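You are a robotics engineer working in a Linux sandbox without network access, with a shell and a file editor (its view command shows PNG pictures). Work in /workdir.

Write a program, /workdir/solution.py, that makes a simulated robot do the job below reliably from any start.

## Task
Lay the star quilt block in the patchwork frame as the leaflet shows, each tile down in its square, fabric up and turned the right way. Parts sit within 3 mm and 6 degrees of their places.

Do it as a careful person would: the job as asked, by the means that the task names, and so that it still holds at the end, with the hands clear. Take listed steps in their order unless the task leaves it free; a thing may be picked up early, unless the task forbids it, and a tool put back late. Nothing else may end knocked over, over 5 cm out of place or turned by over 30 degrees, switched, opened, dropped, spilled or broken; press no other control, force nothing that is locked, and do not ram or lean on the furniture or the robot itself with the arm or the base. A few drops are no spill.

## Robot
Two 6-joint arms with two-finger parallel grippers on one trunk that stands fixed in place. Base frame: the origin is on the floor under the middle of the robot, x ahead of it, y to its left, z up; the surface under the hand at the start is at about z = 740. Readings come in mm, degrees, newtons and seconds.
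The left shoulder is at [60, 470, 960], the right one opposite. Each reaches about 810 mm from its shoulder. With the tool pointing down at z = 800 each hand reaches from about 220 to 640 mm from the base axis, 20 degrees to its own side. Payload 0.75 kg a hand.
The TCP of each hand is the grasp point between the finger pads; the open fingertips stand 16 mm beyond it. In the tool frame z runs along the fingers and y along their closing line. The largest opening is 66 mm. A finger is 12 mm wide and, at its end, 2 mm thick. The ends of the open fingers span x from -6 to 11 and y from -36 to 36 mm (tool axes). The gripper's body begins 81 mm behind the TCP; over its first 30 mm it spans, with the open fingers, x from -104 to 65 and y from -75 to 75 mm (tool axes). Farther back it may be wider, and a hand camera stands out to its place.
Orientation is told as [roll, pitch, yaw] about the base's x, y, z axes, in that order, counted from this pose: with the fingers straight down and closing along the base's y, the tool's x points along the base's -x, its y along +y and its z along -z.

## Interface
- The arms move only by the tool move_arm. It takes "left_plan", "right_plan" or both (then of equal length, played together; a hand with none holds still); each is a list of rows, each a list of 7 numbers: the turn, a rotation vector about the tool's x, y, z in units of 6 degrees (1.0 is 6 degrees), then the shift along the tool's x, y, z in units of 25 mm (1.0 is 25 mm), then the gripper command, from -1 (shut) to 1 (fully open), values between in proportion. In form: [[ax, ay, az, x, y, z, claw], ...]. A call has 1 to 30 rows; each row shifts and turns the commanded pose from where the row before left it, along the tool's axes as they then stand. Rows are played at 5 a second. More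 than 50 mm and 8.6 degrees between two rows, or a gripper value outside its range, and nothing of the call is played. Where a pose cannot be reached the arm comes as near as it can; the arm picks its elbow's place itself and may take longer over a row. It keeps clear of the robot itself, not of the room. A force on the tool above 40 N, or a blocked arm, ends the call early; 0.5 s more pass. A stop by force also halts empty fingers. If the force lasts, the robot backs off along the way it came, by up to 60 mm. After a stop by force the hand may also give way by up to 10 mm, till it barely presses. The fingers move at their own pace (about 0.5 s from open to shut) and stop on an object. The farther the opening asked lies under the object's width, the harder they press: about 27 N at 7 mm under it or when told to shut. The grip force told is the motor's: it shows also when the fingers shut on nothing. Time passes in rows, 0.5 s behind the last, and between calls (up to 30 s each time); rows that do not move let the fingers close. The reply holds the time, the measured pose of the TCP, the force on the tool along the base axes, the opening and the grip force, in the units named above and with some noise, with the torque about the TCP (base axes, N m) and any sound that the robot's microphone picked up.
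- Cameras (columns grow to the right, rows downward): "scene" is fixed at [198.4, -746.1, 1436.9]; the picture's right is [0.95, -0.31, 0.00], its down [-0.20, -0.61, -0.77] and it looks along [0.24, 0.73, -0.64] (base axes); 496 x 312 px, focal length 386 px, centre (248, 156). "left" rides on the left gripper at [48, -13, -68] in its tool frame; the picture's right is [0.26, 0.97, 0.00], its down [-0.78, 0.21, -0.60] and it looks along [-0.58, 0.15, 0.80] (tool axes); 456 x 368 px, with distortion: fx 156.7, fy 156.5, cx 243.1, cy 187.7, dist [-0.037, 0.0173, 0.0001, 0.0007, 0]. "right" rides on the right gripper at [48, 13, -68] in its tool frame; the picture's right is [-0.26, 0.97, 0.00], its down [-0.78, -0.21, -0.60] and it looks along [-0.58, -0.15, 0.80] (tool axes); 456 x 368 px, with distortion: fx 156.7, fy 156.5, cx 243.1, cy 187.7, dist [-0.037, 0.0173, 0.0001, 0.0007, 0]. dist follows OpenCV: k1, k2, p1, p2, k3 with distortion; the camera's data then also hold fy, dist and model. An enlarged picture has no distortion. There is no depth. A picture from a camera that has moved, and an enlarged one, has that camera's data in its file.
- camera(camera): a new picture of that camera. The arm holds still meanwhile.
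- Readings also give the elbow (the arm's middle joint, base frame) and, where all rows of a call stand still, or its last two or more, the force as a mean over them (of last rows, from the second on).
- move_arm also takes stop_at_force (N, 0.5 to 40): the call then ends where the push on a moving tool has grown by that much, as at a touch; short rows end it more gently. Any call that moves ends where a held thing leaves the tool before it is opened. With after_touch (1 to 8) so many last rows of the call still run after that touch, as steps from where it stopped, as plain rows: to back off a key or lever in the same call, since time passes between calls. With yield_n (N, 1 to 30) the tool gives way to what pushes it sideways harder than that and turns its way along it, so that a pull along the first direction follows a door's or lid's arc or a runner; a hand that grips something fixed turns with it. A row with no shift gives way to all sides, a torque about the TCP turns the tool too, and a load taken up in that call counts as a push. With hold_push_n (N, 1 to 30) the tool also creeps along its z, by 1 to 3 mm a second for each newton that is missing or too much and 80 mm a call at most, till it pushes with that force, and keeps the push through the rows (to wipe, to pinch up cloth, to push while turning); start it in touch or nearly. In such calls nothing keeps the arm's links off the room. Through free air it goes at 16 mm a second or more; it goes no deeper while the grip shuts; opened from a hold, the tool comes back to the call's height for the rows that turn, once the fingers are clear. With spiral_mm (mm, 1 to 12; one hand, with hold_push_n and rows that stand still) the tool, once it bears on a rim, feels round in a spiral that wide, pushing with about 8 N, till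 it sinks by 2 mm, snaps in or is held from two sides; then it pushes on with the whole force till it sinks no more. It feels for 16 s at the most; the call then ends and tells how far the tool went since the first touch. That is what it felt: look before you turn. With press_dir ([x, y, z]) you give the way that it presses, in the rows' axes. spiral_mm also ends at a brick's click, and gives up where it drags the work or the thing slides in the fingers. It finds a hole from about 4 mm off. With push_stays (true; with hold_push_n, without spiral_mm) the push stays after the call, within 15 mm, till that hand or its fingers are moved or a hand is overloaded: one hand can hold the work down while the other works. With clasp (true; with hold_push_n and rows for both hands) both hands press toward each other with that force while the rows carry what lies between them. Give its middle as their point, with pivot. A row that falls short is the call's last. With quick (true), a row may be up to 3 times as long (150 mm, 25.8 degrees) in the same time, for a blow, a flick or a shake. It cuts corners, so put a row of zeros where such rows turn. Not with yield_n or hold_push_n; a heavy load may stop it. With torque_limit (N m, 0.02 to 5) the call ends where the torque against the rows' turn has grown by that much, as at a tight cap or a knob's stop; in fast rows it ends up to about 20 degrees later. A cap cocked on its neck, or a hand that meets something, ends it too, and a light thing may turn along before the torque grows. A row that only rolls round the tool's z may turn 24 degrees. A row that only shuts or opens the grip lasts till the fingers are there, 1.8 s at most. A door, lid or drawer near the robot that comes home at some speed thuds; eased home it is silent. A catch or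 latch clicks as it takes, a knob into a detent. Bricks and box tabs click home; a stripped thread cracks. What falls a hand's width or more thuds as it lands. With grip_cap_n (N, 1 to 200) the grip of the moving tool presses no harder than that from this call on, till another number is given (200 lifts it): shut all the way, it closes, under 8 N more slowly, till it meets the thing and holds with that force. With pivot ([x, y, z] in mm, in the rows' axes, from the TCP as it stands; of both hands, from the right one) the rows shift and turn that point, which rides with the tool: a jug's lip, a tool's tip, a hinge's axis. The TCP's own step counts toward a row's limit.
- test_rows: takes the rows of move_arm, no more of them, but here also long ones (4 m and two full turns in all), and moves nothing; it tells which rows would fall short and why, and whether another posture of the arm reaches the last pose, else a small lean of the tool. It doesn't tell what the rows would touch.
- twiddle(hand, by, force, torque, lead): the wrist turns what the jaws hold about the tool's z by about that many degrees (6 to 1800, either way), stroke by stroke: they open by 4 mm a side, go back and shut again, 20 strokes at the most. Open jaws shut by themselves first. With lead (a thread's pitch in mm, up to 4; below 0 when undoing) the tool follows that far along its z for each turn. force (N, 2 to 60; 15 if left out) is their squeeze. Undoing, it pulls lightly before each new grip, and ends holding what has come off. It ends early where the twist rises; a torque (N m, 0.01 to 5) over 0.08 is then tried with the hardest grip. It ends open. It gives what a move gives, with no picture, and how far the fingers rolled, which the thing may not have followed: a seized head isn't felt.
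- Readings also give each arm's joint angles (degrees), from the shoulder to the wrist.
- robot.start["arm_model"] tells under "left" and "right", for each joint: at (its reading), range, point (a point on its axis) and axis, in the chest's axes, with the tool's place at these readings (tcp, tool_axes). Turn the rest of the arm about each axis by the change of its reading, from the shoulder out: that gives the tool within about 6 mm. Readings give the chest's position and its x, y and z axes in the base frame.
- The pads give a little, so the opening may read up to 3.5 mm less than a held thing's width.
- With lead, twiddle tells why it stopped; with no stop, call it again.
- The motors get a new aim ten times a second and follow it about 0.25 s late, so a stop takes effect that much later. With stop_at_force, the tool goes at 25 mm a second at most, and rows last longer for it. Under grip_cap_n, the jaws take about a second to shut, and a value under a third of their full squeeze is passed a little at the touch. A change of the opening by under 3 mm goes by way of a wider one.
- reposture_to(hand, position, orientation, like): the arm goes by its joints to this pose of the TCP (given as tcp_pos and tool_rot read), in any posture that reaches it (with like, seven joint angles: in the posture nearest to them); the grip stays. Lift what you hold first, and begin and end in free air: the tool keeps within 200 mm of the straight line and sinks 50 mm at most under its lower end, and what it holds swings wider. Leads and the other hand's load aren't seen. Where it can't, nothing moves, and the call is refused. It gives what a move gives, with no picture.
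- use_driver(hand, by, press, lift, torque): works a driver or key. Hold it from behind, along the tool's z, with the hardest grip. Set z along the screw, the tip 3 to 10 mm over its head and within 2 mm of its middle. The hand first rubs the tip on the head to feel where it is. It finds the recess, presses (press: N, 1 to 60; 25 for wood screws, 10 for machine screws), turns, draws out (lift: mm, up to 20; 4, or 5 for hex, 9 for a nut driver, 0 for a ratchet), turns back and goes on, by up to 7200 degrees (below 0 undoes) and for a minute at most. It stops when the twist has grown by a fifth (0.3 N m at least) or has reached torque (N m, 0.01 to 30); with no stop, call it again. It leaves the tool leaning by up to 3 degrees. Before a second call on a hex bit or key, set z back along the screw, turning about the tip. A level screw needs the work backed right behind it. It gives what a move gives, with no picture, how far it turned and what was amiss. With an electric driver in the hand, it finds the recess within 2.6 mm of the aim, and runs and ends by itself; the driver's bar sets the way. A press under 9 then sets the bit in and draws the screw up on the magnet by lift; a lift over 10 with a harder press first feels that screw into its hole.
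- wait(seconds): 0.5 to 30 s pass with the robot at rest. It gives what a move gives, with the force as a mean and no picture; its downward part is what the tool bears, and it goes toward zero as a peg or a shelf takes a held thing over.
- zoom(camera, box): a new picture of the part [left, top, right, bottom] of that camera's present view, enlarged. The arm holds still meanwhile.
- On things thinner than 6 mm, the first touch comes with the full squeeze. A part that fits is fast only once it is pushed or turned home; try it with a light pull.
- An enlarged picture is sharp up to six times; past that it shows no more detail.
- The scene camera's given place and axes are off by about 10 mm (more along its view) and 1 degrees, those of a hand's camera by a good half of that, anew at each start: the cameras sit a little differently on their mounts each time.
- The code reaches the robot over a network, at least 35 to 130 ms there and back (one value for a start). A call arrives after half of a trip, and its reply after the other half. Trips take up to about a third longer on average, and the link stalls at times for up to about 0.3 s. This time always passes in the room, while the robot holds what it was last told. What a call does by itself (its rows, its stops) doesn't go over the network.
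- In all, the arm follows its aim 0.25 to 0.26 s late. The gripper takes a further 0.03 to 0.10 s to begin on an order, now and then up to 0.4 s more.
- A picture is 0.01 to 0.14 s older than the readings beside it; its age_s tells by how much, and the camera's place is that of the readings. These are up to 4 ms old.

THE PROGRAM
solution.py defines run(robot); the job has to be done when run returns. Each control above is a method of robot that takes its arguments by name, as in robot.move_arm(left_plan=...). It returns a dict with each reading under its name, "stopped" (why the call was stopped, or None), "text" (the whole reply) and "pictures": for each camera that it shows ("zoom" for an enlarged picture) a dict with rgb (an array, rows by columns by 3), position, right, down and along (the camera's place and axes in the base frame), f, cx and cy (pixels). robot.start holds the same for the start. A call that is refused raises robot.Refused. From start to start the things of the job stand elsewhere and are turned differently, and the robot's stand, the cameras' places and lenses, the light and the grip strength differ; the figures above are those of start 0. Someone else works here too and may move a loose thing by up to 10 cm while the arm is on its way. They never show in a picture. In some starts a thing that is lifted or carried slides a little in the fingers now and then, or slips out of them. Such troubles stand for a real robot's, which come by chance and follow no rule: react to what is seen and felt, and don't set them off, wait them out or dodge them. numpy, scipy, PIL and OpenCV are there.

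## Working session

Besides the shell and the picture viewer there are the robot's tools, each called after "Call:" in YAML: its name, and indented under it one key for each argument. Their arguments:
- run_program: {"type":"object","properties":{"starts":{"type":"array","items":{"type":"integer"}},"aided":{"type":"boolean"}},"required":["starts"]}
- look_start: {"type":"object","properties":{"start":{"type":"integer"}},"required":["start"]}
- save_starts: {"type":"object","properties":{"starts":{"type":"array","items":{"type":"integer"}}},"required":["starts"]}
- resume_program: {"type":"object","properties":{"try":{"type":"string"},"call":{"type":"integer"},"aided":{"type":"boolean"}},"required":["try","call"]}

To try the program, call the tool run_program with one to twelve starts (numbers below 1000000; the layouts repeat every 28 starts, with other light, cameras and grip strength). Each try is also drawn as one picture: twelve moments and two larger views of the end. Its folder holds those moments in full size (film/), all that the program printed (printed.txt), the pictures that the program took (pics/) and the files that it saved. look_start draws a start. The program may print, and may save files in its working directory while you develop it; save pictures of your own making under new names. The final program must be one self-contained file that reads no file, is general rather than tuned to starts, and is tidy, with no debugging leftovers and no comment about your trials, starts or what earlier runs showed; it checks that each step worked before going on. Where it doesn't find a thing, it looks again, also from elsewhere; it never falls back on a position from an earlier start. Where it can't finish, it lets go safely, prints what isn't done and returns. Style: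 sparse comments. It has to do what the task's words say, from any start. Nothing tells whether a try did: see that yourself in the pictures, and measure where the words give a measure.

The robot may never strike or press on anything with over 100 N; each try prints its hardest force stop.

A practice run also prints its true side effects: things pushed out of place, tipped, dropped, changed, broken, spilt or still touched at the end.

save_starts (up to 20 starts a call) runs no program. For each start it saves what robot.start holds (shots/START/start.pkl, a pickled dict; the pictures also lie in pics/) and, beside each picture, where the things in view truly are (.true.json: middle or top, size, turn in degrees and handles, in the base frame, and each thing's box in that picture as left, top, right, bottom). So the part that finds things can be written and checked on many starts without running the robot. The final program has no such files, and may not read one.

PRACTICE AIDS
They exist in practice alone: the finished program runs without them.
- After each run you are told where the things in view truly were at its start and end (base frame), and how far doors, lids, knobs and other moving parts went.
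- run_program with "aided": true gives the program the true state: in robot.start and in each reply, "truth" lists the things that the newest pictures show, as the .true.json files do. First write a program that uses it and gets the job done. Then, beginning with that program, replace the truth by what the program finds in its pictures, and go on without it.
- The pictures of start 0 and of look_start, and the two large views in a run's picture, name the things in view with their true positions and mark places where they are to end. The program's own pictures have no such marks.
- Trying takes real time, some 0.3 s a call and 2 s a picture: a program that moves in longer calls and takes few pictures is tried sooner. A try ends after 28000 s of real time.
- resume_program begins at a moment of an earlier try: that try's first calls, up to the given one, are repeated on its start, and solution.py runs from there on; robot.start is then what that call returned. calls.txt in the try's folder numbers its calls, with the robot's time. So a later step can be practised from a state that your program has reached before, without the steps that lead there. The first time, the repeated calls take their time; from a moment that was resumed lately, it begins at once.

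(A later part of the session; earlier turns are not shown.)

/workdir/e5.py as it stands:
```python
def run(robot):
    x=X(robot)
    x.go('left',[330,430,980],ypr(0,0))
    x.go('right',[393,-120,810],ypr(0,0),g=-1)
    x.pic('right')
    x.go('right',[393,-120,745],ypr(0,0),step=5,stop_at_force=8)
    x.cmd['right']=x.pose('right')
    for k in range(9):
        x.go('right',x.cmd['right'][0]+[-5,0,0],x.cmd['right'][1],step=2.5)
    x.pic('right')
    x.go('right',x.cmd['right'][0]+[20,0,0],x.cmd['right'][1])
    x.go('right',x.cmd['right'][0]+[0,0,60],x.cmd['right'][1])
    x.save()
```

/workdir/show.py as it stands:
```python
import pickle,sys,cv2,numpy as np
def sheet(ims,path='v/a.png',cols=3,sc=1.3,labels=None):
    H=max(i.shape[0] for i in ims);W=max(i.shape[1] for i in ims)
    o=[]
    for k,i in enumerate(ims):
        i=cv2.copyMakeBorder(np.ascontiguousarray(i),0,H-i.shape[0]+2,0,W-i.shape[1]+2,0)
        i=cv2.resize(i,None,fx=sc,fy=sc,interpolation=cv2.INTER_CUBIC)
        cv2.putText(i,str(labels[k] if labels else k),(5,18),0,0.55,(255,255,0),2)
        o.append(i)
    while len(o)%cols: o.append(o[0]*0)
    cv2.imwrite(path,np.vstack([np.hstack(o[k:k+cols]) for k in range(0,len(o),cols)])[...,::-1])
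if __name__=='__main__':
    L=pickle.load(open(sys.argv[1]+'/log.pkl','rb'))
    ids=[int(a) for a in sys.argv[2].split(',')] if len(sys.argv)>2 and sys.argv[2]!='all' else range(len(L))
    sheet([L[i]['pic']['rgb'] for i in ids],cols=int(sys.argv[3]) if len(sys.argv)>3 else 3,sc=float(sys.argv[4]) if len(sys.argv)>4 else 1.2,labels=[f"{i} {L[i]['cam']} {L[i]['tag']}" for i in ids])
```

Call:
run_program:
  starts: [0]

```text
start 0: the program ran to its end; ended at 18 s after 16 calls; force stops 0; side effects: none; picture: runs/010_start0/film.png
truly, at the start (base frame, mm): yellow and black patch tile middle [525.0, 160.0, 750.0], turned -180.0 degrees; red and white patch tile middle [357.0, -209.0, 750.0], turned -78.0 degrees; red and white patch tile middle [507.0, -382.0, 750.0], turned 89.0 degrees; green dotted patch tile middle [340.0, -327.0, 750.0], turned 24.0 degrees; yellow and black patch tile middle [445.0, 160.0, 750.0], turned -90.0 degrees; red and white patch tile middle [445.0, -220.0, 750.0], turned 93.0 degrees; red and white patch tile middle [525.0, 242.0, 750.0], turned -176.0 degrees; green dotted patch tile middle [445.0, 242.0, 750.0], turned 88.0 degrees; yellow and black patch tile middle [605.0, -220.0, 750.0], turned 0.0 degrees; red and white patch tile middle [365.0, 242.0, 750.0], turned 89.0 degrees; red and white patch tile middle [668.0, -311.0, 750.0], turned 14.0 degrees; green dotted patch tile middle [605.0, 160.0, 750.0], turned 92.0 degrees; yellow and black patch tile middle [525.0, -220.0, 750.0], turned 177.0 degrees; red and white patch tile middle [607.0, 284.0, 750.0], turned -176.0 degrees; red and white patch tile middle [320.0, 164.0, 750.0], turned -141.0 degrees; green dotted patch tile middle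 [525.0, -302.0, 750.0], turned 3.0 degrees
truly, at the end (base frame, mm): yellow and black patch tile middle [525.0, 160.0, 750.0], turned -180.0 degrees; red and white patch tile middle [357.0, -209.0, 750.0], turned -78.0 degrees; red and white patch tile middle [507.0, -382.0, 750.0], turned 89.0 degrees; green dotted patch tile middle [340.0, -327.0, 750.0], turned 24.0 degrees; yellow and black patch tile middle [445.0, 160.0, 750.0], turned -90.0 degrees; red and white patch tile middle [445.0, -220.0, 750.0], turned 93.0 degrees; red and white patch tile middle [525.0, 242.0, 750.0], turned -176.0 degrees; green dotted patch tile middle [445.0, 242.0, 750.0], turned 88.0 degrees; yellow and black patch tile middle [605.0, -220.0, 750.0], turned 0.0 degrees; red and white patch tile middle [365.0, 242.0, 750.0], turned 89.0 degrees; red and white patch tile middle [668.0, -311.0, 750.0], turned 14.0 degrees; green dotted patch tile middle [605.0, 160.0, 750.0], turned 92.0 degrees; yellow and black patch tile middle [525.0, -220.0, 750.0], turned 177.0 degrees; red and white patch tile middle [607.0, 284.0, 750.0], turned -176.0 degrees; red and white patch tile middle [320.0, 164.0, 750.0], turned -141.0 degrees; green dotted patch tile middle [525.0, -302.0, 750.0], turned 3.0 degrees
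STOP stopped in row 12 (right hand): the force on the tool changed by as much as was asked; the commanded pose now lies on the row's line, as far along as the tool got
```

```bash
cd /workdir; d=$(ls -d runs/*_start0 | tail -1); cut -c1-130 $d/dbg.txt; python3 show.py $d all 2 1
```

```text
left t 2.4 cmd [330. 430. 980.] err [ 1.7 -1.5 -3.9] rot [-0.4  0.5  0.1] F [5.9, -0.6, 0.3] w 65.8 0.1 q [8.3, -13.0, 0.0, 120.5,
right t 4.3 cmd [ 393. -120.  810.] err [-1.1  0.2  1.4] rot [-0.2  0.3  0. ] F [-5.2, -5.2, 0.9] w 0.1 21.5 q [46.5, 36.6, 0.0, 8
right t 7.4 cmd [ 393. -120.  745.] err [ 2.3  3.6 21.9] rot [ 0.5 -0.3  0. ] F [-1.5, -1.9, 3.4] w 0.1 21.1 q [46.5, 41.6, 0.0, 8
right t 8.3 cmd [ 390.3 -116.4  766.9] err [ 4.7 -0.3  0. ] rot [-0.  -0.1 -0.4] F [8.1, 6.1, 0.4] w 0.1 21.2 q [46.5, 41.5, 0.0, 
right t 9.3 cmd [ 385.3 -116.4  766.9] err [ 5.9 -1.7 -0.1] rot [-0.1 -0.2 -0.6] F [7.7, 6.1, 0.8] w 0.1 21.0 q [46.7, 41.0, 0.0, 
right t 10.2 cmd [ 380.3 -116.4  766.9] err [ 8.  -2.2  0.2] rot [-0.  -0.3 -0.6] F [9.2, 6.0, 1.4] w 0.1 20.9 q [47.0, 40.6, 0.0,
right t 11.2 cmd [ 375.3 -116.4  766.9] err [ 9.1 -3.3  0.1] rot [-0.1 -0.3 -0.7] F [8.6, 5.0, 2.1] w 0.1 21.4 q [47.3, 40.0, 0.0,
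right t 12.2 cmd [ 370.3 -116.4  766.9] err [10.  -3.7 -0.1] rot [-0.  -0.4 -0.7] F [8.9, 4.3, 2.3] w 0.1 21.0 q [47.6, 39.5, 0.0,
right t 13.1 cmd [ 365.3 -116.4  766.9] err [10.3 -4.4  0.2] rot [-0.  -0.5 -0.8] F [9.1, 5.5, 1.4] w 0.1 21.3 q [48.0, 39.0, 0.0,
right t 14.1 cmd [ 360.3 -116.4  766.9] err [10.4 -4.1  0.3] rot [-0.  -0.5 -0.9] F [8.7, 6.4, 1.2] w 0.1 21.0 q [48.5, 38.5, 0.0,
right t 15.1 cmd [ 355.3 -116.4  766.9] err [11.4 -4.9  0.1] rot [-0.1 -0.5 -1. ] F [9.1, 6.3, 0.6] w 0.1 21.3 q [48.8, 38.0, 0.0,
right t 16.0 cmd [ 350.3 -116.4  766.9] err [13.6 -5.3  0.2] rot [ 0.1 -0.6 -1.1] F [10.0, 4.8, 0.0] w 0.1 21.3 q [49.0, 37.7, 0.0
right t 16.8 cmd [ 370.3 -116.4  766.9] err [-2.3 -0.3  2.3] rot [ 0.  -0.3  0.1] F [-3.9, -5.0, 1.9] w 0.1 21.0 q [48.9, 38.4, 0.
right t 17.8 cmd [ 370.3 -116.4  826.9] err [ -3.6  -3.4 -11.4] rot [-1.1  0.7  0.1] F [-0.3, -0.1, -5.1] w 0.1 20.9 q [48.8, 33.6
```

View /workdir/v/a.png

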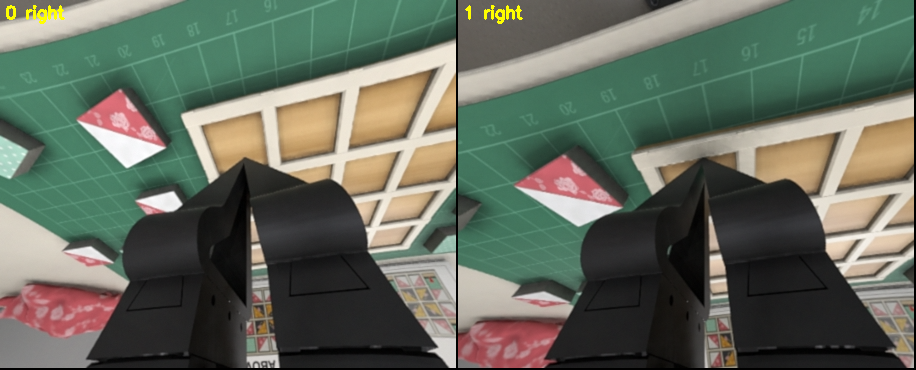

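```bash
cd /workdir; sed -i 's/range(9)/range(14)/; s/+\[20,0,0\]/+[35,0,0]/' e5.py; cat xlib.py e5.py > solution.py
```

```text
(no output)
```

Call:
run_program:
  starts: [0]

```text
start 0: the program ran to its end; ended at 23 s after 21 calls; force stops 0; side effects: none; picture: runs/011_start0/film.png
truly, at the start (base frame, mm): yellow and black patch tile middle [525.0, 160.0, 750.0], turned -180.0 degrees; red and white patch tile middle [357.0, -209.0, 750.0], turned -78.0 degrees; red and white patch tile middle [507.0, -382.0, 750.0], turned 89.0 degrees; green dotted patch tile middle [340.0, -327.0, 750.0], turned 24.0 degrees; yellow and black patch tile middle [445.0, 160.0, 750.0], turned -90.0 degrees; red and white patch tile middle [445.0, -220.0, 750.0], turned 93.0 degrees; red and white patch tile middle [525.0, 242.0, 750.0], turned -176.0 degrees; green dotted patch tile middle [445.0, 242.0, 750.0], turned 88.0 degrees; yellow and black patch tile middle [605.0, -220.0, 750.0], turned 0.0 degrees; red and white patch tile middle [365.0, 242.0, 750.0], turned 89.0 degrees; red and white patch tile middle [668.0, -311.0, 750.0], turned 14.0 degrees; green dotted patch tile middle [605.0, 160.0, 750.0], turned 92.0 degrees; yellow and black patch tile middle [525.0, -220.0, 750.0], turned 177.0 degrees; red and white patch tile middle [607.0, 284.0, 750.0], turned -176.0 degrees; red and white patch tile middle [320.0, 164.0, 750.0], turned -141.0 degrees; green dotted patch tile middle [525.0, -302.0, 750.0], turned 3.0 degrees
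truly, at the end (base frame, mm): yellow and black patch tile middle [525.0, 160.0, 750.0], turned -180.0 degrees; red and white patch tile middle [357.0, -209.0, 750.0], turned -78.0 degrees; red and white patch tile middle [507.0, -382.0, 750.0], turned 89.0 degrees; green dotted patch tile middle [340.0, -327.0, 750.0], turned 24.0 degrees; yellow and black patch tile middle [445.0, 160.0, 750.0], turned -90.0 degrees; red and white patch tile middle [445.0, -220.0, 750.0], turned 93.0 degrees; red and white patch tile middle [525.0, 242.0, 750.0], turned -176.0 degrees; green dotted patch tile middle [445.0, 242.0, 750.0], turned 88.0 degrees; yellow and black patch tile middle [605.0, -220.0, 750.0], turned 0.0 degrees; red and white patch tile middle [365.0, 242.0, 750.0], turned 89.0 degrees; red and white patch tile middle [668.0, -311.0, 750.0], turned 14.0 degrees; green dotted patch tile middle [605.0, 160.0, 750.0], turned 92.0 degrees; yellow and black patch tile middle [525.0, -220.0, 750.0], turned 177.0 degrees; red and white patch tile middle [607.0, 284.0, 750.0], turned -176.0 degrees; red and white patch tile middle [320.0, 164.0, 750.0], turned -141.0 degrees; green dotted patch tile middle [525.0, -302.0, 750.0], turned 3.0 degrees
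STOP stopped in row 12 (right hand): the force on the tool changed by as much as was asked; the commanded pose now lies on the row's line, as far along as the tool got
```

```bash
cd /workdir; d=$(ls -d runs/*_start0 | tail -1); cut -c1-100 $d/dbg.txt | tail -9; python3 show.py $d all 2 1
```

```text
right t 15.1 cmd [ 355.3 -116.4  766.9] err [11.4 -4.9  0.1] rot [-0.1 -0.5 -1. ] F [9.1, 6.3, 0.6] 
right t 16.0 cmd [ 350.3 -116.4  766.9] err [13.6 -5.3  0.2] rot [ 0.1 -0.6 -1.1] F [10.0, 4.8, 0.0]
right t 17.0 cmd [ 345.3 -116.4  766.9] err [13.5 -5.4  0.2] rot [-0.  -0.6 -1.2] F [9.9, 5.5, 0.8] 
right t 17.9 cmd [ 340.3 -116.4  766.9] err [11.4 -3.8  0.1] rot [-0.1 -0.5 -0.8] F [8.8, 5.8, 1.2] 
right t 18.9 cmd [ 335.3 -116.4  766.9] err [13.4 -4.7  0.1] rot [-0.  -0.6 -1.1] F [8.9, 6.2, 0.8] 
right t 19.9 cmd [ 330.3 -116.4  766.9] err [13.5 -4.9  0.1] rot [-0.1 -0.6 -1.2] F [9.5, 5.9, 0.9] 
right t 20.8 cmd [ 325.3 -116.4  766.9] err [14.7 -5.3  0.1] rot [ 0.1 -0.7 -1.3] F [9.7, 5.4, -0.4]
right t 21.7 cmd [ 360.3 -116.4  766.9] err [ 0.4 -1.9  3.1] rot [ 0.1 -0.3 -0.1] F [-5.0, -5.2, 1.7
right t 22.6 cmd [ 360.3 -116.4  826.9] err [ -2.3  -4.2 -10.5] rot [-1.1  0.7 -0.1] F [0.1, 0.0, -4
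```

View /workdir/v/a.png

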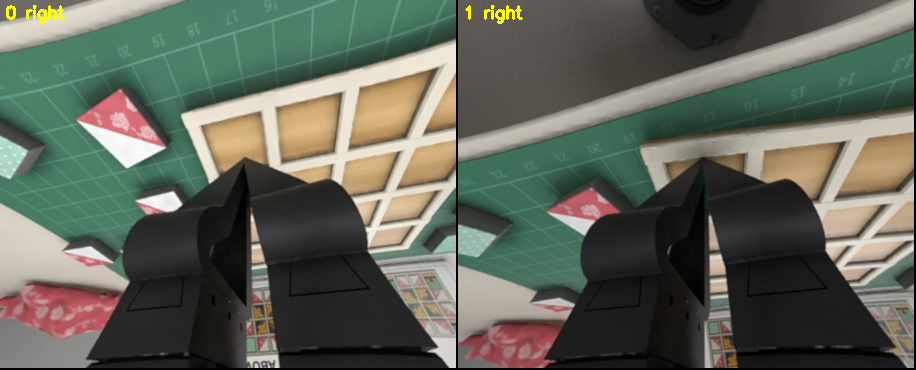

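```bash
cd /workdir; ls; cat xlib.py; cat geo.py
```

```text
a1.py
a2.py
a3.py
a4.py
a5.py
a6.py
a7.py
cal.pkl
cal2.pkl
e1.py
e2.py
e3.py
e4.py
e5.py
geo.py
mont.py
pics
runs
shots
show.py
solution.py
start0
v
vis0.py
xlib.py
import numpy as np, pickle, cv2
from scipy.spatial.transform import Rotation as Ro
np.set_printoptions(precision=1,suppress=True,linewidth=200)
R0=np.diag([-1,1,-1.])
def rv(v): return Ro.from_rotvec(np.radians(np.asarray(v,float))).as_matrix()
def lg(R): return np.degrees(Ro.from_matrix(R).as_rotvec())
def ori(yaw,tilt=0,roll=0):
    "tool leaning outward by tilt toward heading yaw, rolled about its own z"
    return rv([0,0,yaw])@rv([0,-tilt,0])@R0@rv([0,0,roll])
class X:
    def __init__(s,robot):
        s.r=robot; s.last=robot.start; s.g={'left':1,'right':1}; s.log=[]
        s.cmd={h:s.pose(h) for h in ('left','right')}
    def pose(s,h):
        return np.array(s.last[h+'_tcp_pos']),Ro.from_euler('xyz',s.last[h+'_tool_rot'],degrees=True).as_matrix()@R0
    def rows(s,h,p,R,step=35,rot=7,g=None,n=None):
        p0,Ra=s.cmd[h]; p=np.array(p,float)
        w=lg(Ra.T@R)
        n=n or int(max(1,np.ceil(np.linalg.norm(p-p0)/step),np.ceil(np.linalg.norm(w)/rot)))
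        if g is not None: s.g[h]=g
        out=[]
        for k in range(n):
            Rk=Ra@rv(w*k/n)
            out.append([*map(float,w/n/6),*map(float,Rk.T@(p-p0)/n/25),float(s.g[h])])
        s.cmd[h]=(p,R); return out
    def play(s,h,rows,**kw):
        for k in range(0,len(rows),30):
            s.last=s.r.move_arm(**{h+'_plan':rows[k:k+30]},**kw)
            if s.last['stopped']: print('STOP',s.last['stopped'])
        p,R=s.pose(h)
        s.say(h,'t',s.last['time_s'],'cmd',s.cmd[h][0],'err',p-s.cmd[h][0],'rot',lg(R@s.cmd[h][1].T),'F',s.last[h+'_contact_force'],'w',s.last[h+'_grip_width'],s.last[h+'_finger_force'],'q',s.last[h+'_joint angles'])
    def go(s,h,p,R,step=35,rot=7,g=None,n=None,still=0,**kw):
        rows=s.rows(h,p,R,step,rot,g,n)
        s.play(h,rows+[[0,0,0,0,0,0,s.g[h]]]*still,**kw)
    def pic(s,c,box=None,tag=''):
        r=s.r.camera(camera=c) if box is None else s.r.zoom(camera=c,box=[float(b) for b in box])
        p=list(r['pictures'].values())[0]
        s.log.append(dict(cam=c,tag=tag,pic=p,state={k:v for k,v in s.last.items() if k not in('pictures','text')},cmd=dict(s.cmd),truth=r.get('truth')))
        return p
    def aim(s,c,P,half,tag=''):
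        if c=='scene': p=s.r.start['pictures']['scene']; pos=p['position']; A=np.array([p['right'],p['down'],p['along']])
        else:
            p=s.r.start['pictures'][c]
            R1=Ro.from_euler('xyz',s.r.start[c+'_tool_rot'],degrees=True).as_matrix()@R0
            t,R=s.pose(c); pos=t+R@R1.T@(p['position']-s.r.start[c+'_tcp_pos']); A=np.array([p['right'],p['down'],p['along']])@R1@R.T
        q=A@(np.array(P)-pos); u=p['f']*q[:2]/q[2]+[p['cx'],p['cy']]; r=p['f']*half/q[2]
        H,W=p['rgb'].shape[:2]
        return s.pic(c,[max(0,u[0]-r),max(0,u[1]-r),min(W,u[0]+r),min(H,u[1]+r)],tag)
    def say(s,*a): print(*a,file=open('dbg.txt','a'))
    def save(s): pickle.dump(s.log,open('log.pkl','wb'))
L1,L2,L3=305.9,300.,199.7
def ik(h,p,R):
    S=np.array([60,470 if h=='left' else -470,960.]);W=np.array(p)-L3*R[:,2]-S
    r=np.hypot(*W[:2]);d=np.linalg.norm(W)
    if d>605: return None
    hd=np.arctan2(W[1],W[0]);a1=np.arctan2(W[2],r)+np.arccos((L1**2+d*d-L2**2)/(2*L1*d))
    a2=np.arctan2(W[2]-L1*np.sin(a1),r-L1*np.cos(a1))
    F=rv([0,0,np.degrees(hd)])@rv([0,-np.degrees(a2),0])
    M=F.T@R@np.array([[0,0,-1],[0,1,0],[1,0,0.]])
    a,b,c=Ro.from_matrix(M).as_euler('XYX',degrees=True)
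    return np.array([np.degrees(hd),78.78-np.degrees(a1),11.2+np.degrees(a1-a2),a,b,c])
def ypr(yaw,th,ph=0): return rv([0,0,yaw])@rv([ph,0,0])@rv([0,-th,0])@R0
def fk(h,q):
    S=np.array([60,470 if h=='left' else -470,960.]);a1=78.78-q[1];a2=a1-(q[2]-11.2)
    A=rv([0,0,q[0]]);F=A@rv([0,-a2,0])
    R=F@rv([q[3],0,0])@rv([0,q[4],0])@rv([q[5],0,0])@np.array([[0,0,-1],[0,1,0],[1,0,0.]]).T
    return S+A@rv([0,-a1,0])@[L1,0,0]+F@[L2,0,0]+L3*R[:,2],R
import cv2,numpy as np,json,pickle
np.set_printoptions(precision=2,suppress=True,linewidth=200)
def load(i): return pickle.load(open(f'/workdir/shots/{i}/start.pkl','rb'))
def loadpic(path):
    p=json.load(open(path.replace('.png','.json')))
    p={k:(np.array(v) if isinstance(v,list) else v) for k,v in p.items()}
    p['rgb']=cv2.imread(path)[...,::-1].copy(); return p
def truth(i):
    T={}
    for c in ['scene','left','right']:
        for t in json.load(open(f'/workdir/shots/{i}/pics/000_{c}.true.json'))['things']:
            T[(t['name'],tuple(t['centre']))]=t
    return list(T.values())
def proj(p,P):
    R=np.array([p['right'],p['down'],p['along']])
    Q=(np.asarray(P,float)-p['position'])@R.T
    x=Q[...,0]/Q[...,2];y=Q[...,1]/Q[...,2]
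    if 'dist' in p:
        k1,k2,p1,p2,k3=p['dist'];r2=x*x+y*y;d=1+k1*r2+k2*r2*r2+k3*r2**3
        x,y=x*d+2*p1*x*y+p2*(r2+2*x*x),y*d+p1*(r2+2*y*y)+2*p2*x*y
    return np.stack([p['f']*x+p['cx'],p.get('fy',p['f'])*y+p['cy']],-1)
def ortho(p,z,x0,x1,y0,y1,res=1.):
    X,Y=np.meshgrid(np.arange(x1,x0,-res),np.arange(y1,y0,-res),indexing='ij')
    uv=proj(p,np.stack([X,Y,X*0+z],-1)).astype(np.float32)-0.5
    return cv2.remap(p['rgb'],uv[...,0],uv[...,1],cv2.INTER_CUBIC)
```

```bash
cd /workdir; cat vis0.py; cat a4.py; cat e5.py; cat show.py
```

```text
import numpy as np, cv2
def rot(v): return cv2.Rodrigues(np.asarray(v,float))[0]
def rotvec(R): return cv2.Rodrigues(R)[0].ravel()
def pose(R=np.eye(3),p=(0,0,0)):
    T=np.eye(4);T[:3,:3]=R;T[:3,3]=p;return T
def inv(T): return pose(T[:3,:3].T,-T[:3,:3].T@T[:3,3])
def app(T,P): return np.asarray(P,float)@T[:3,:3].T+T[:3,3]
def twist(d): return pose(rot(d[:3]),d[3:])
class View:
    def __init__(s,pic):
        s.img=pic['rgb'].astype(np.float32)
        s.f=np.array([pic['f'],pic.get('fy',pic['f'])]);s.c=np.array([pic['cx'],pic['cy']])-0.5
        s.dist=pic.get('dist',np.zeros(5))
        U,_,V=np.linalg.svd(np.array([pic['right'],pic['down'],pic['along']]).T)
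        s.read=pose(U@V,pic['position'])
    def px(s,Q):
        z=np.maximum(Q[...,2],1e-3);x=np.clip(Q[...,0]/z,-5,5);y=np.clip(Q[...,1]/z,-5,5)
        k1,k2,p1,p2,k3=s.dist;r2=x*x+y*y;d=1+k1*r2+k2*r2*r2+k3*r2**3
        return np.stack([x*d+2*p1*x*y+p2*(r2+2*x*x),y*d+p1*(r2+2*y*y)+2*p2*x*y],-1)*s.f+s.c
    def inside(s,uv,m=2):
        H,W=s.img.shape[:2]
        return (uv[...,0]>m)&(uv[...,1]>m)&(uv[...,0]<W-1-m)&(uv[...,1]<H-1-m)
    def at(s,uv,img=None):
        uv=uv.astype(np.float32)
        return cv2.remap(s.img if img is None else img,uv[...,0],uv[...,1],cv2.INTER_LINEAR,borderMode=cv2.BORDER_REPLICATE)
def frame_edges(eye,pitch=61.6,half=24.8,ch=1.5,outer=129.2,n=5):
    P=[];D=[];N=[]
    t=np.linspace(-19,19,n)
    for ax in (0,1):
        e=np.eye(3)[ax];d=np.eye(3)[1-ax]
        for i in range(4):
            for sg in (-1,1):
                for j in range(4):
                    for u in t:
                        P.append(e*((i-1.5)*pitch+sg*half)+d*((j-1.5)*pitch+u));D.append(d);N.append(-sg*e)
        for sg in (-1,1):
            for j in range(4):
                for u in t: P.append(e*sg*outer+d*((j-1.5)*pitch+u));D.append(d);N.append(sg*e)
    P,D,N=map(np.array,(P,D,N))
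    P[:,2]=-ch
    facing=((eye-P)*(N+[0,0,1])).sum(1)>0
    P=np.where(facing[:,None],P,P-ch*N+[0,0,ch])
    return P,D,N
def measure(v,T,P,D,N,reach,img):
    uv=v.px(app(T,P));t=v.px(app(T,P+D*.5))-uv;o=(v.px(app(T,P+N*.5))-uv)*2
    n=np.stack([t[:,1],-t[:,0]],1);n/=np.linalg.norm(n,axis=1,keepdims=True)+1e-9
    sc=(n*o).sum(1);n*=np.sign(sc)[:,None];sc=np.abs(sc)
    R=np.clip(reach*sc,2.5,40);k=np.linspace(-1,1,41)
    S=uv[:,None]+(R[:,None]*k)[...,None]*n[:,None]
    w=np.maximum(R/20,.7)[:,None,None]*n[:,None]
    a=v.at(S-w,img);b=v.at(S+w,img)
    g=np.log((a+8)/(b+8))*(a>60)
    g=(a-b)
    j=np.argmax(g[:,1:-1]*(1-.3*k[1:-1]**2),1)+1;i=np.arange(len(P))
    l,c,r=g[i,j-1],g[i,j],g[i,j+1]
    off=(k[j]+np.clip((l-r)/(2*(l-2*c+r)-1e-6),-1,1)/20)*R
    dark=v.at(uv[:,None]+(off[:,None]+np.array([0,1.])*np.maximum(3,7*sc)[:,None])[...,None]*n[:,None],v.img.max(2))[:,1]
    ok=v.inside(uv+off[:,None]*n,4)&(c>10)&(sc>.15)&(j>1)&(j<39)&(dark>55)
    return uv+off[:,None]*n,n,ok,R
def fit_frame(v,T,reaches=(14,14,8,5,3,2,2),**kw):
    img=cv2.GaussianBlur(v.img[...,2],(0,0),.7)
    for reach in reaches:
        P,D,N=frame_edges(inv(T)[:3,3],**kw)
        m,n,ok,R=measure(v,T,P,D,N,reach,img)
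        P,m,n,R=P[ok],m[ok],n[ok],R[ok]
        for it in range(4):
            r=((v.px(app(T,P))-m)*n).sum(1)
            J=np.stack([(((v.px(app(T@twist(e*h),P))-m)*n).sum(1)-r)/h for e,h in zip(np.eye(6),[1e-4]*3+[1e-2]*3)],1)
            w=1/(1+(r/(R*.2))**2)**2
            H=J.T@(J*w[:,None])+np.diag([100]*3+[.01]*3)
            T=T@twist(-np.linalg.solve(H,J.T@(w*r)))
    return T,(np.abs(r)<.6).sum(),ok.sum(),np.median(np.abs(r)),(P,m,n,r)
def coarse(v,T):
    img=cv2.GaussianBlur(v.img[...,2],(0,0),.7)
    g=np.arange(-200,201,3.);X,Y=np.meshgrid(g,g,indexing='ij');G=np.stack([X,Y,0*X],-1)
    t=np.arange(-141,142,3.);rail=(np.abs((t+31)%62-31)<6)&(np.abs(t)<130);ins=np.abs(t)<130
    tem=((rail[:,None]&ins[None])|(rail[None]&ins[:,None])).astype(np.float32);tem=cv2.GaussianBlur(tem,(0,0),1.2)
    best=(-1,)
    eye=inv(T)[:3,3]
    for a in (-6,-3,0,3,6):
      for b in (-6,-3,0,3,6):
        for c in (-4,0,4):
            T2=T@pose(p=eye)@pose(rot(np.radians([a,b,c])))@pose(p=-eye)
            o=v.at(v.px(app(T2,G)),img)
            _,sc,_,(j,i)=cv2.minMaxLoc(cv2.matchTemplate(o,tem,cv2.TM_CCOEFF_NORMED))
            if sc>best[0]: best=(sc,T2@pose(p=(g[i]+141,g[j]+141,0)))
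    return best
def tile_edges(n=9):
    P=[];D=[];N=[]
    for k in range(4):
        R=rot([0,0,k*np.pi/2])
        for u in np.linspace(-20,20,n): P.append(R@[24,u,0]);D.append(R[:,1]);N.append(R[:,0])
    return tuple(map(np.array,(P,D,N)))
def fit_tile_xy(v,T):
    img=cv2.GaussianBlur(v.img.max(2),(0,0),.5)
    for reach in (4,3,2):
        P,D,N=tile_edges()
        m,n,ok,R=measure(v,T,P,D,N,reach,img)
        ok=v.inside(m)
        P,m,n,R=P[ok],m[ok],n[ok],R[ok]
        for it in range(4):
            r=((v.px(app(T,P))-m)*n).sum(1)
            J=np.stack([(((v.px(app(T@twist(e*h),P))-m)*n).sum(1)-r)/h for e,h in zip(np.eye(6),[1e-4]*3+[1e-2]*3)],1)
            w=1/(1+(r/(R*.3))**2)**2
            H=J.T@(J*w[:,None])+np.diag([1e9,1e9,10,.01,.01,1e6])
            T=T@twist(-np.linalg.solve(H,J.T@(w*r)))
    return T,np.median(np.abs(r))
exec(open('a3.py').read().split('for st in D:')[0])
for st in D:
  for h in ('right','left'):
    rows=[];ys=[];ex=[]
    for cam,s,read,true,ni,cmd in D[st]:
        if cam!=h: continue
        p=np.array(s[h+'_tcp_pos']);R=Ro.from_euler('xyz',s[h+'_tool_rot'],degrees=True).as_matrix()@R0
        q,ax,pt=chain(h,p,R);c=read[:3,3]
        J=np.array([np.r_[a,np.cross(a,c-b)*np.pi/180] for a,b in zip(ax,pt)]).T
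        M=np.zeros((6,6));M[:3,:3]=R;M[3:,3:]=R
        masses=[(pt[1]/2+pt[2]/2,.8),(pt[2]/2+pt[4]/2,.7),(pt[4]+R[:,2]*80,.9)]
        tau=[sum(m*np.cross(P-pt[j],[0,0,-1])@ax[j] for P,m in masses[{0:0,1:0,2:1,3:2,4:2,5:2}[j]:])/300 for j in range(6)]
        qc=np.radians(ik(h,*cmd[h]))
        z=np.zeros(3)
        links=np.array([np.r_[z,(pt[2]-pt[1])/L1],np.r_[z,ax[3]],np.r_[z,ax[1]],np.r_[z,ax[4]],np.r_[z,np.cross(ax[1],ax[0])],np.r_[z,np.cross(ax[4],ax[3])]]).T
        base=np.array([np.r_[a,np.cross(a,c-pt[0])*np.pi/180] for a in np.eye(3)[:2]]+[np.r_[z,a] for a in np.eye(3)]).T
        scale=np.r_[z,(true[:3,3]-[480,0,755])/100][:,None]
        rows.append(np.hstack([J,M]));ex.append([J*tau,J*np.tanh(np.degrees(qc-q)/.2),links,base,scale,J*(q-[0,.7,1.2,0,1,0])])
        ys.append(np.r_[np.degrees(rotvec(true[:3,:3]@read[:3,:3].T)),true[:3,3]-c])
    y=np.array(ys);w=np.tile([1/.1]*3+[1/.3]*3,len(y))
    print(st,h)
    for name,sel in (('grav+base',[0,3]),('grav+link',[0,2]),('grav+scale',[0,4]),('grav+gain',[0,5]),('g+l+b',[0,2,3]),('+sgn',[0,2,3,1])):
        A=np.vstack([np.hstack([r]+[e[k] for k in sel]) for r,e in zip(rows,ex)])
        sd=np.r_[[2]*6,[.6]*3,[5]*3,[3]*(A.shape[1]-12)]
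        x=np.linalg.solve(A.T@(A*w[:,None]**2)+np.diag(1/sd**2),A.T@(y.ravel()*w**2))
        print('   ',name,(y.ravel()-A@x).reshape(-1,6).std(0),x[12:] if name in('g+l+b',) else x[-6:] if name=='+sgn' else '')
def run(robot):
    x=X(robot)
    x.go('left',[330,430,980],ypr(0,0))
    x.go('right',[393,-120,810],ypr(0,0),g=-1)
    x.pic('right')
    x.go('right',[393,-120,745],ypr(0,0),step=5,stop_at_force=8)
    x.cmd['right']=x.pose('right')
    for k in range(14):
        x.go('right',x.cmd['right'][0]+[-5,0,0],x.cmd['right'][1],step=2.5)
    x.pic('right')
    x.go('right',x.cmd['right'][0]+[35,0,0],x.cmd['right'][1])
    x.go('right',x.cmd['right'][0]+[0,0,60],x.cmd['right'][1])
    x.save()
import pickle,sys,cv2,numpy as np
def sheet(ims,path='v/a.png',cols=3,sc=1.3,labels=None):
    H=max(i.shape[0] for i in ims);W=max(i.shape[1] for i in ims)
    o=[]
    for k,i in enumerate(ims):
        i=cv2.copyMakeBorder(np.ascontiguousarray(i),0,H-i.shape[0]+2,0,W-i.shape[1]+2,0)
        i=cv2.resize(i,None,fx=sc,fy=sc,interpolation=cv2.INTER_CUBIC)
        cv2.putText(i,str(labels[k] if labels else k),(5,18),0,0.55,(255,255,0),2)
        o.append(i)
    while len(o)%cols: o.append(o[0]*0)
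    cv2.imwrite(path,np.vstack([np.hstack(o[k:k+cols]) for k in range(0,len(o),cols)])[...,::-1])
if __name__=='__main__':
    L=pickle.load(open(sys.argv[1]+'/log.pkl','rb'))
    ids=[int(a) for a in sys.argv[2].split(',')] if len(sys.argv)>2 and sys.argv[2]!='all' else range(len(L))
    sheet([L[i]['pic']['rgb'] for i in ids],cols=int(sys.argv[3]) if len(sys.argv)>3 else 3,sc=float(sys.argv[4]) if len(sys.argv)>4 else 1.2,labels=[f"{i} {L[i]['cam']} {L[i]['tag']}" for i in ids])
```

View /workdir/start0/pics/000_scene.png

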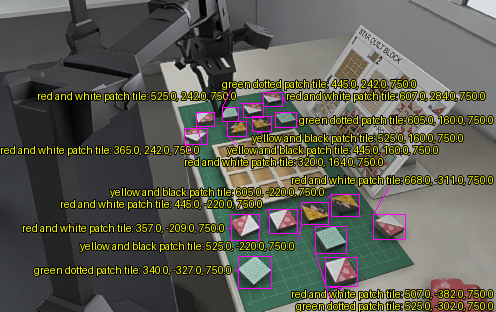

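```bash
cd /workdir; ls runs; ls runs/011_start0; cat runs/011_start0/dbg.txt | cut -c1-200; cat runs/011_start0/printed.txt; python3 show.py runs/011_start0 all 2 1.6; cat shots/0/pics/000_scene.true.json | head -c 2500
```

```text
002_start1
003_start0
005_start0
006_start0
007_start0
007_start1
007_start7
008_start0
009_start0
010_start0
011_start0
calls.txt
dbg.txt
film
film.png
log.pkl
pics
printed.txt
solution.py
left t 2.4 cmd [330. 430. 980.] err [ 1.7 -1.5 -3.9] rot [-0.4  0.5  0.1] F [5.9, -0.6, 0.3] w 65.8 0.1 q [8.3, -13.0, 0.0, 120.5, 0.5, 73.0, 8.2]
right t 4.3 cmd [ 393. -120.  810.] err [-1.1  0.2  1.4] rot [-0.2  0.3  0. ] F [-5.2, -5.2, 0.9] w 0.1 21.5 q [46.5, 36.6, 0.0, 84.4, 0.2, 59.4, 46.4]
right t 7.4 cmd [ 393. -120.  745.] err [ 2.3  3.6 21.9] rot [ 0.5 -0.3  0. ] F [-1.5, -1.9, 3.4] w 0.1 21.1 q [46.5, 41.6, 0.0, 84.8, 0.2, 53.1, 46.3]
right t 8.3 cmd [ 390.3 -116.4  766.9] err [ 4.7 -0.3  0. ] rot [-0.  -0.1 -0.4] F [8.1, 6.1, 0.4] w 0.1 21.2 q [46.5, 41.5, 0.0, 85.0, 0.1, 52.9, 46.8]
right t 9.3 cmd [ 385.3 -116.4  766.9] err [ 5.9 -1.7 -0.1] rot [-0.1 -0.2 -0.6] F [7.7, 6.1, 0.8] w 0.1 21.0 q [46.7, 41.0, 0.0, 86.0, 0.0, 52.4, 47.3]
right t 10.2 cmd [ 380.3 -116.4  766.9] err [ 8.  -2.2  0.2] rot [-0.  -0.3 -0.6] F [9.2, 6.0, 1.4] w 0.1 20.9 q [47.0, 40.6, 0.0, 86.9, -0.1, 51.8, 47.6]
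right t 11.2 cmd [ 375.3 -116.4  766.9] err [ 9.1 -3.3  0.1] rot [-0.1 -0.3 -0.7] F [8.6, 5.0, 2.1] w 0.1 21.4 q [47.3, 40.0, 0.0, 88.0, -0.2, 51.3, 48.0]
right t 12.2 cmd [ 370.3 -116.4  766.9] err [10.  -3.7 -0.1] rot [-0.  -0.4 -0.7] F [8.9, 4.3, 2.3] w 0.1 21.0 q [47.6, 39.5, 0.0, 89.1, -0.2, 50.6, 48.4]
right t 13.1 cmd [ 365.3 -116.4  766.9] err [10.3 -4.4  0.2] rot [-0.  -0.5 -0.8] F [9.1, 5.5, 1.4] w 0.1 21.3 q [48.0, 39.0, 0.0, 90.1, -0.3, 50.1, 48.9]
right t 14.1 cmd [ 360.3 -116.4  766.9] err [10.4 -4.1  0.3] rot [-0.  -0.5 -0.9] F [8.7, 6.4, 1.2] w 0.1 21.0 q [48.5, 38.5, 0.0, 91.0, -0.3, 49.6, 49.5]
right t 15.1 cmd [ 355.3 -116.4  766.9] err [11.4 -4.9  0.1] rot [-0.1 -0.5 -1. ] F [9.1, 6.3, 0.6] w 0.1 21.3 q [48.8, 38.0, 0.0, 92.0, -0.4, 49.2, 50.0]
right t 16.0 cmd [ 350.3 -116.4  766.9] err [13.6 -5.3  0.2] rot [ 0.1 -0.6 -1.1] F [10.0, 4.8, 0.0] w 0.1 21.3 q [49.0, 37.7, 0.0, 92.7, -0.4, 48.6, 50.4]
right t 17.0 cmd [ 345.3 -116.4  766.9] err [13.5 -5.4  0.2] rot [-0.  -0.6 -1.2] F [9.9, 5.5, 0.8] w 0.1 21.2 q [49.5, 37.2, 0.0, 93.7, -0.5, 48.2, 51.0]
right t 17.9 cmd [ 340.3 -116.4  766.9] err [11.4 -3.8  0.1] rot [-0.1 -0.5 -0.8] F [8.8, 5.8, 1.2] w 0.1 21.4 q [50.3, 36.8, 0.0, 94.5, -0.5, 47.9, 51.4]
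right t 18.9 cmd [ 335.3 -116.4  766.9] err [13.4 -4.7  0.1] rot [-0.  -0.6 -1.1] F [8.9, 6.2, 0.8] w 0.1 21.2 q [50.5, 36.3, 0.0, 95.4, -0.5, 47.4, 51.9]
right t 19.9 cmd [ 330.3 -116.4  766.9] err [13.5 -4.9  0.1] rot [-0.1 -0.6 -1.2] F [9.5, 5.9, 0.9] w 0.1 21.3 q [51.0, 35.9, 0.0, 96.3, -0.5, 47.0, 52.5]
right t 20.8 cmd [ 325.3 -116.4  766.9] err [14.7 -5.3  0.1] rot [ 0.1 -0.7 -1.3] F [9.7, 5.4, -0.4] w 0.1 21.7 q [51.4, 35.5, 0.0, 97.2, -0.6, 46.4, 53.1]
right t 21.7 cmd [ 360.3 -116.4  766.9] err [ 0.4 -1.9  3.1] rot [ 0.1 -0.3 -0.1] F [-5.0, -5.2, 1.7] w 0.1 21.5 q [49.5, 37.4, 0.0, 92.5, -0.1, 49.3, 49.7]
right t 22.6 cmd [ 360.3 -116.4  826.9] err [ -2.3  -4.2 -10.5] rot [-1.1  0.7 -0.1] F [0.1, 0.0, -4.3] w 0.1 21.3 q [49.6, 32.5, 0.0, 90.9, -0.1, 57.4, 49.7]
STOP stopped in row 12 (right hand): the force on the tool changed by as much as was asked; the commanded pose now lies on the row's line, as far along as the tool got
{"time_s": 0.0, "things": [{"name": "yellow and black patch tile", "centre": [525.0, 160.0, 750.0], "size": [48.0, 48.0, 15.0], "yaw": -180.0, "tilt": 0, "foot_top_z": [743.0, 758.0], "box": [252, 116, 271, 131]}, {"name": "red and white patch tile", "centre": [357.0, -209.0, 750.0], "size": [48.0, 48.0, 15.0], "yaw": -78.0, "tilt": 0, "foot_top_z": [743.0, 758.0], "box": [231, 214, 259, 240]}, {"name": "red and white patch tile", "centre": [507.0, -382.0, 750.0], "size": [48.0, 48.0, 15.0], "yaw": 89.0, "tilt": 0, "foot_top_z": [743.0, 758.0], "box": [325, 257, 357, 286]}, {"name": "green dotted patch tile", "centre": [340.0, -327.0, 750.0], "size": [48.0, 48.0, 15.0], "yaw": 24.0, "tilt": 0, "foot_top_z": [743.0, 758.0], "box": [238, 256, 271, 288]}, {"name": "yellow and black patch tile", "centre": [445.0, 160.0, 750.0], "size": [48.0,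 48.0, 15.0], "yaw": -90.0, "tilt": 0, "foot_top_z": [743.0, 758.0], "box": [227, 121, 246, 136]}, {"name": "red and white patch tile", "centre": [445.0, -220.0, 750.0], "size": [48.0, 48.0, 15.0], "yaw": 93.0, "tilt": 0, "foot_top_z": [743.0, 758.0], "box": [269, 209, 297, 233]}, {"name": "red and white patch tile", "centre": [525.0, 242.0, 750.0], "size": [48.0, 48.0, 15.0], "yaw": -176.0, "tilt": 0, "foot_top_z": [743.0, 758.0], "box": [243, 103, 263, 117]}, {"name": "green dotted patch tile", "centre": [445.0, 242.0, 750.0], "size": [48.0, 48.0, 15.0], "yaw": 88.0, "tilt": 0, "foot_top_z": [743.0, 758.0], "box": [222, 107, 238, 121]}, {"name": "yellow and black patch tile", "centre": [605.0, -220.0, 750.0], "size": [48.0, 48.0, 15.0], "yaw": 0.0, "tilt": 0, "foot_top_z": [743.0, 758.0], "box": [331, 194, 359, 216]}, {"name": "red and white patch tile", "centre": [365.0, 242.0, 750.0], "size": [48.0, 48.0, 15.0], "yaw": 89.0, "tilt": 0, "foot_top_z": [743.0, 758.0], "box": [196, 112, 214, 126]}, {"name": "red and white patch tile", "centre": [668.0, -311.0, 750.0], "size": [48.0, 48.0, 15.0], "yaw": 14.0, "tilt": 6, "foot_top_z": [740.0, 761.0], "box": [373, 214, 405, 239]}, {"name": "green dotted patch tile", "centre": [605.0, 160.0, 750.0], "size": [48.0, 48.0, 15.0], "yaw": 92.0, "tilt": 0, "foot_top_z": [743.0, 758.0], "box": [275, 112, 296, 127]}, {"name": "yellow and black patch tile", "centre": [525.0, -220.0, 750.0], "size": [48.0, 48.0, 15.0], "yaw": 177.0, "tilt": 0, "foot_top_z": [743.0, 758.0], "box": [301, 202, 328, 224]}, {"name": "red and white patch tile", "centre": [607.0, 284.0, 750.0], "size": [48.0, 
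```

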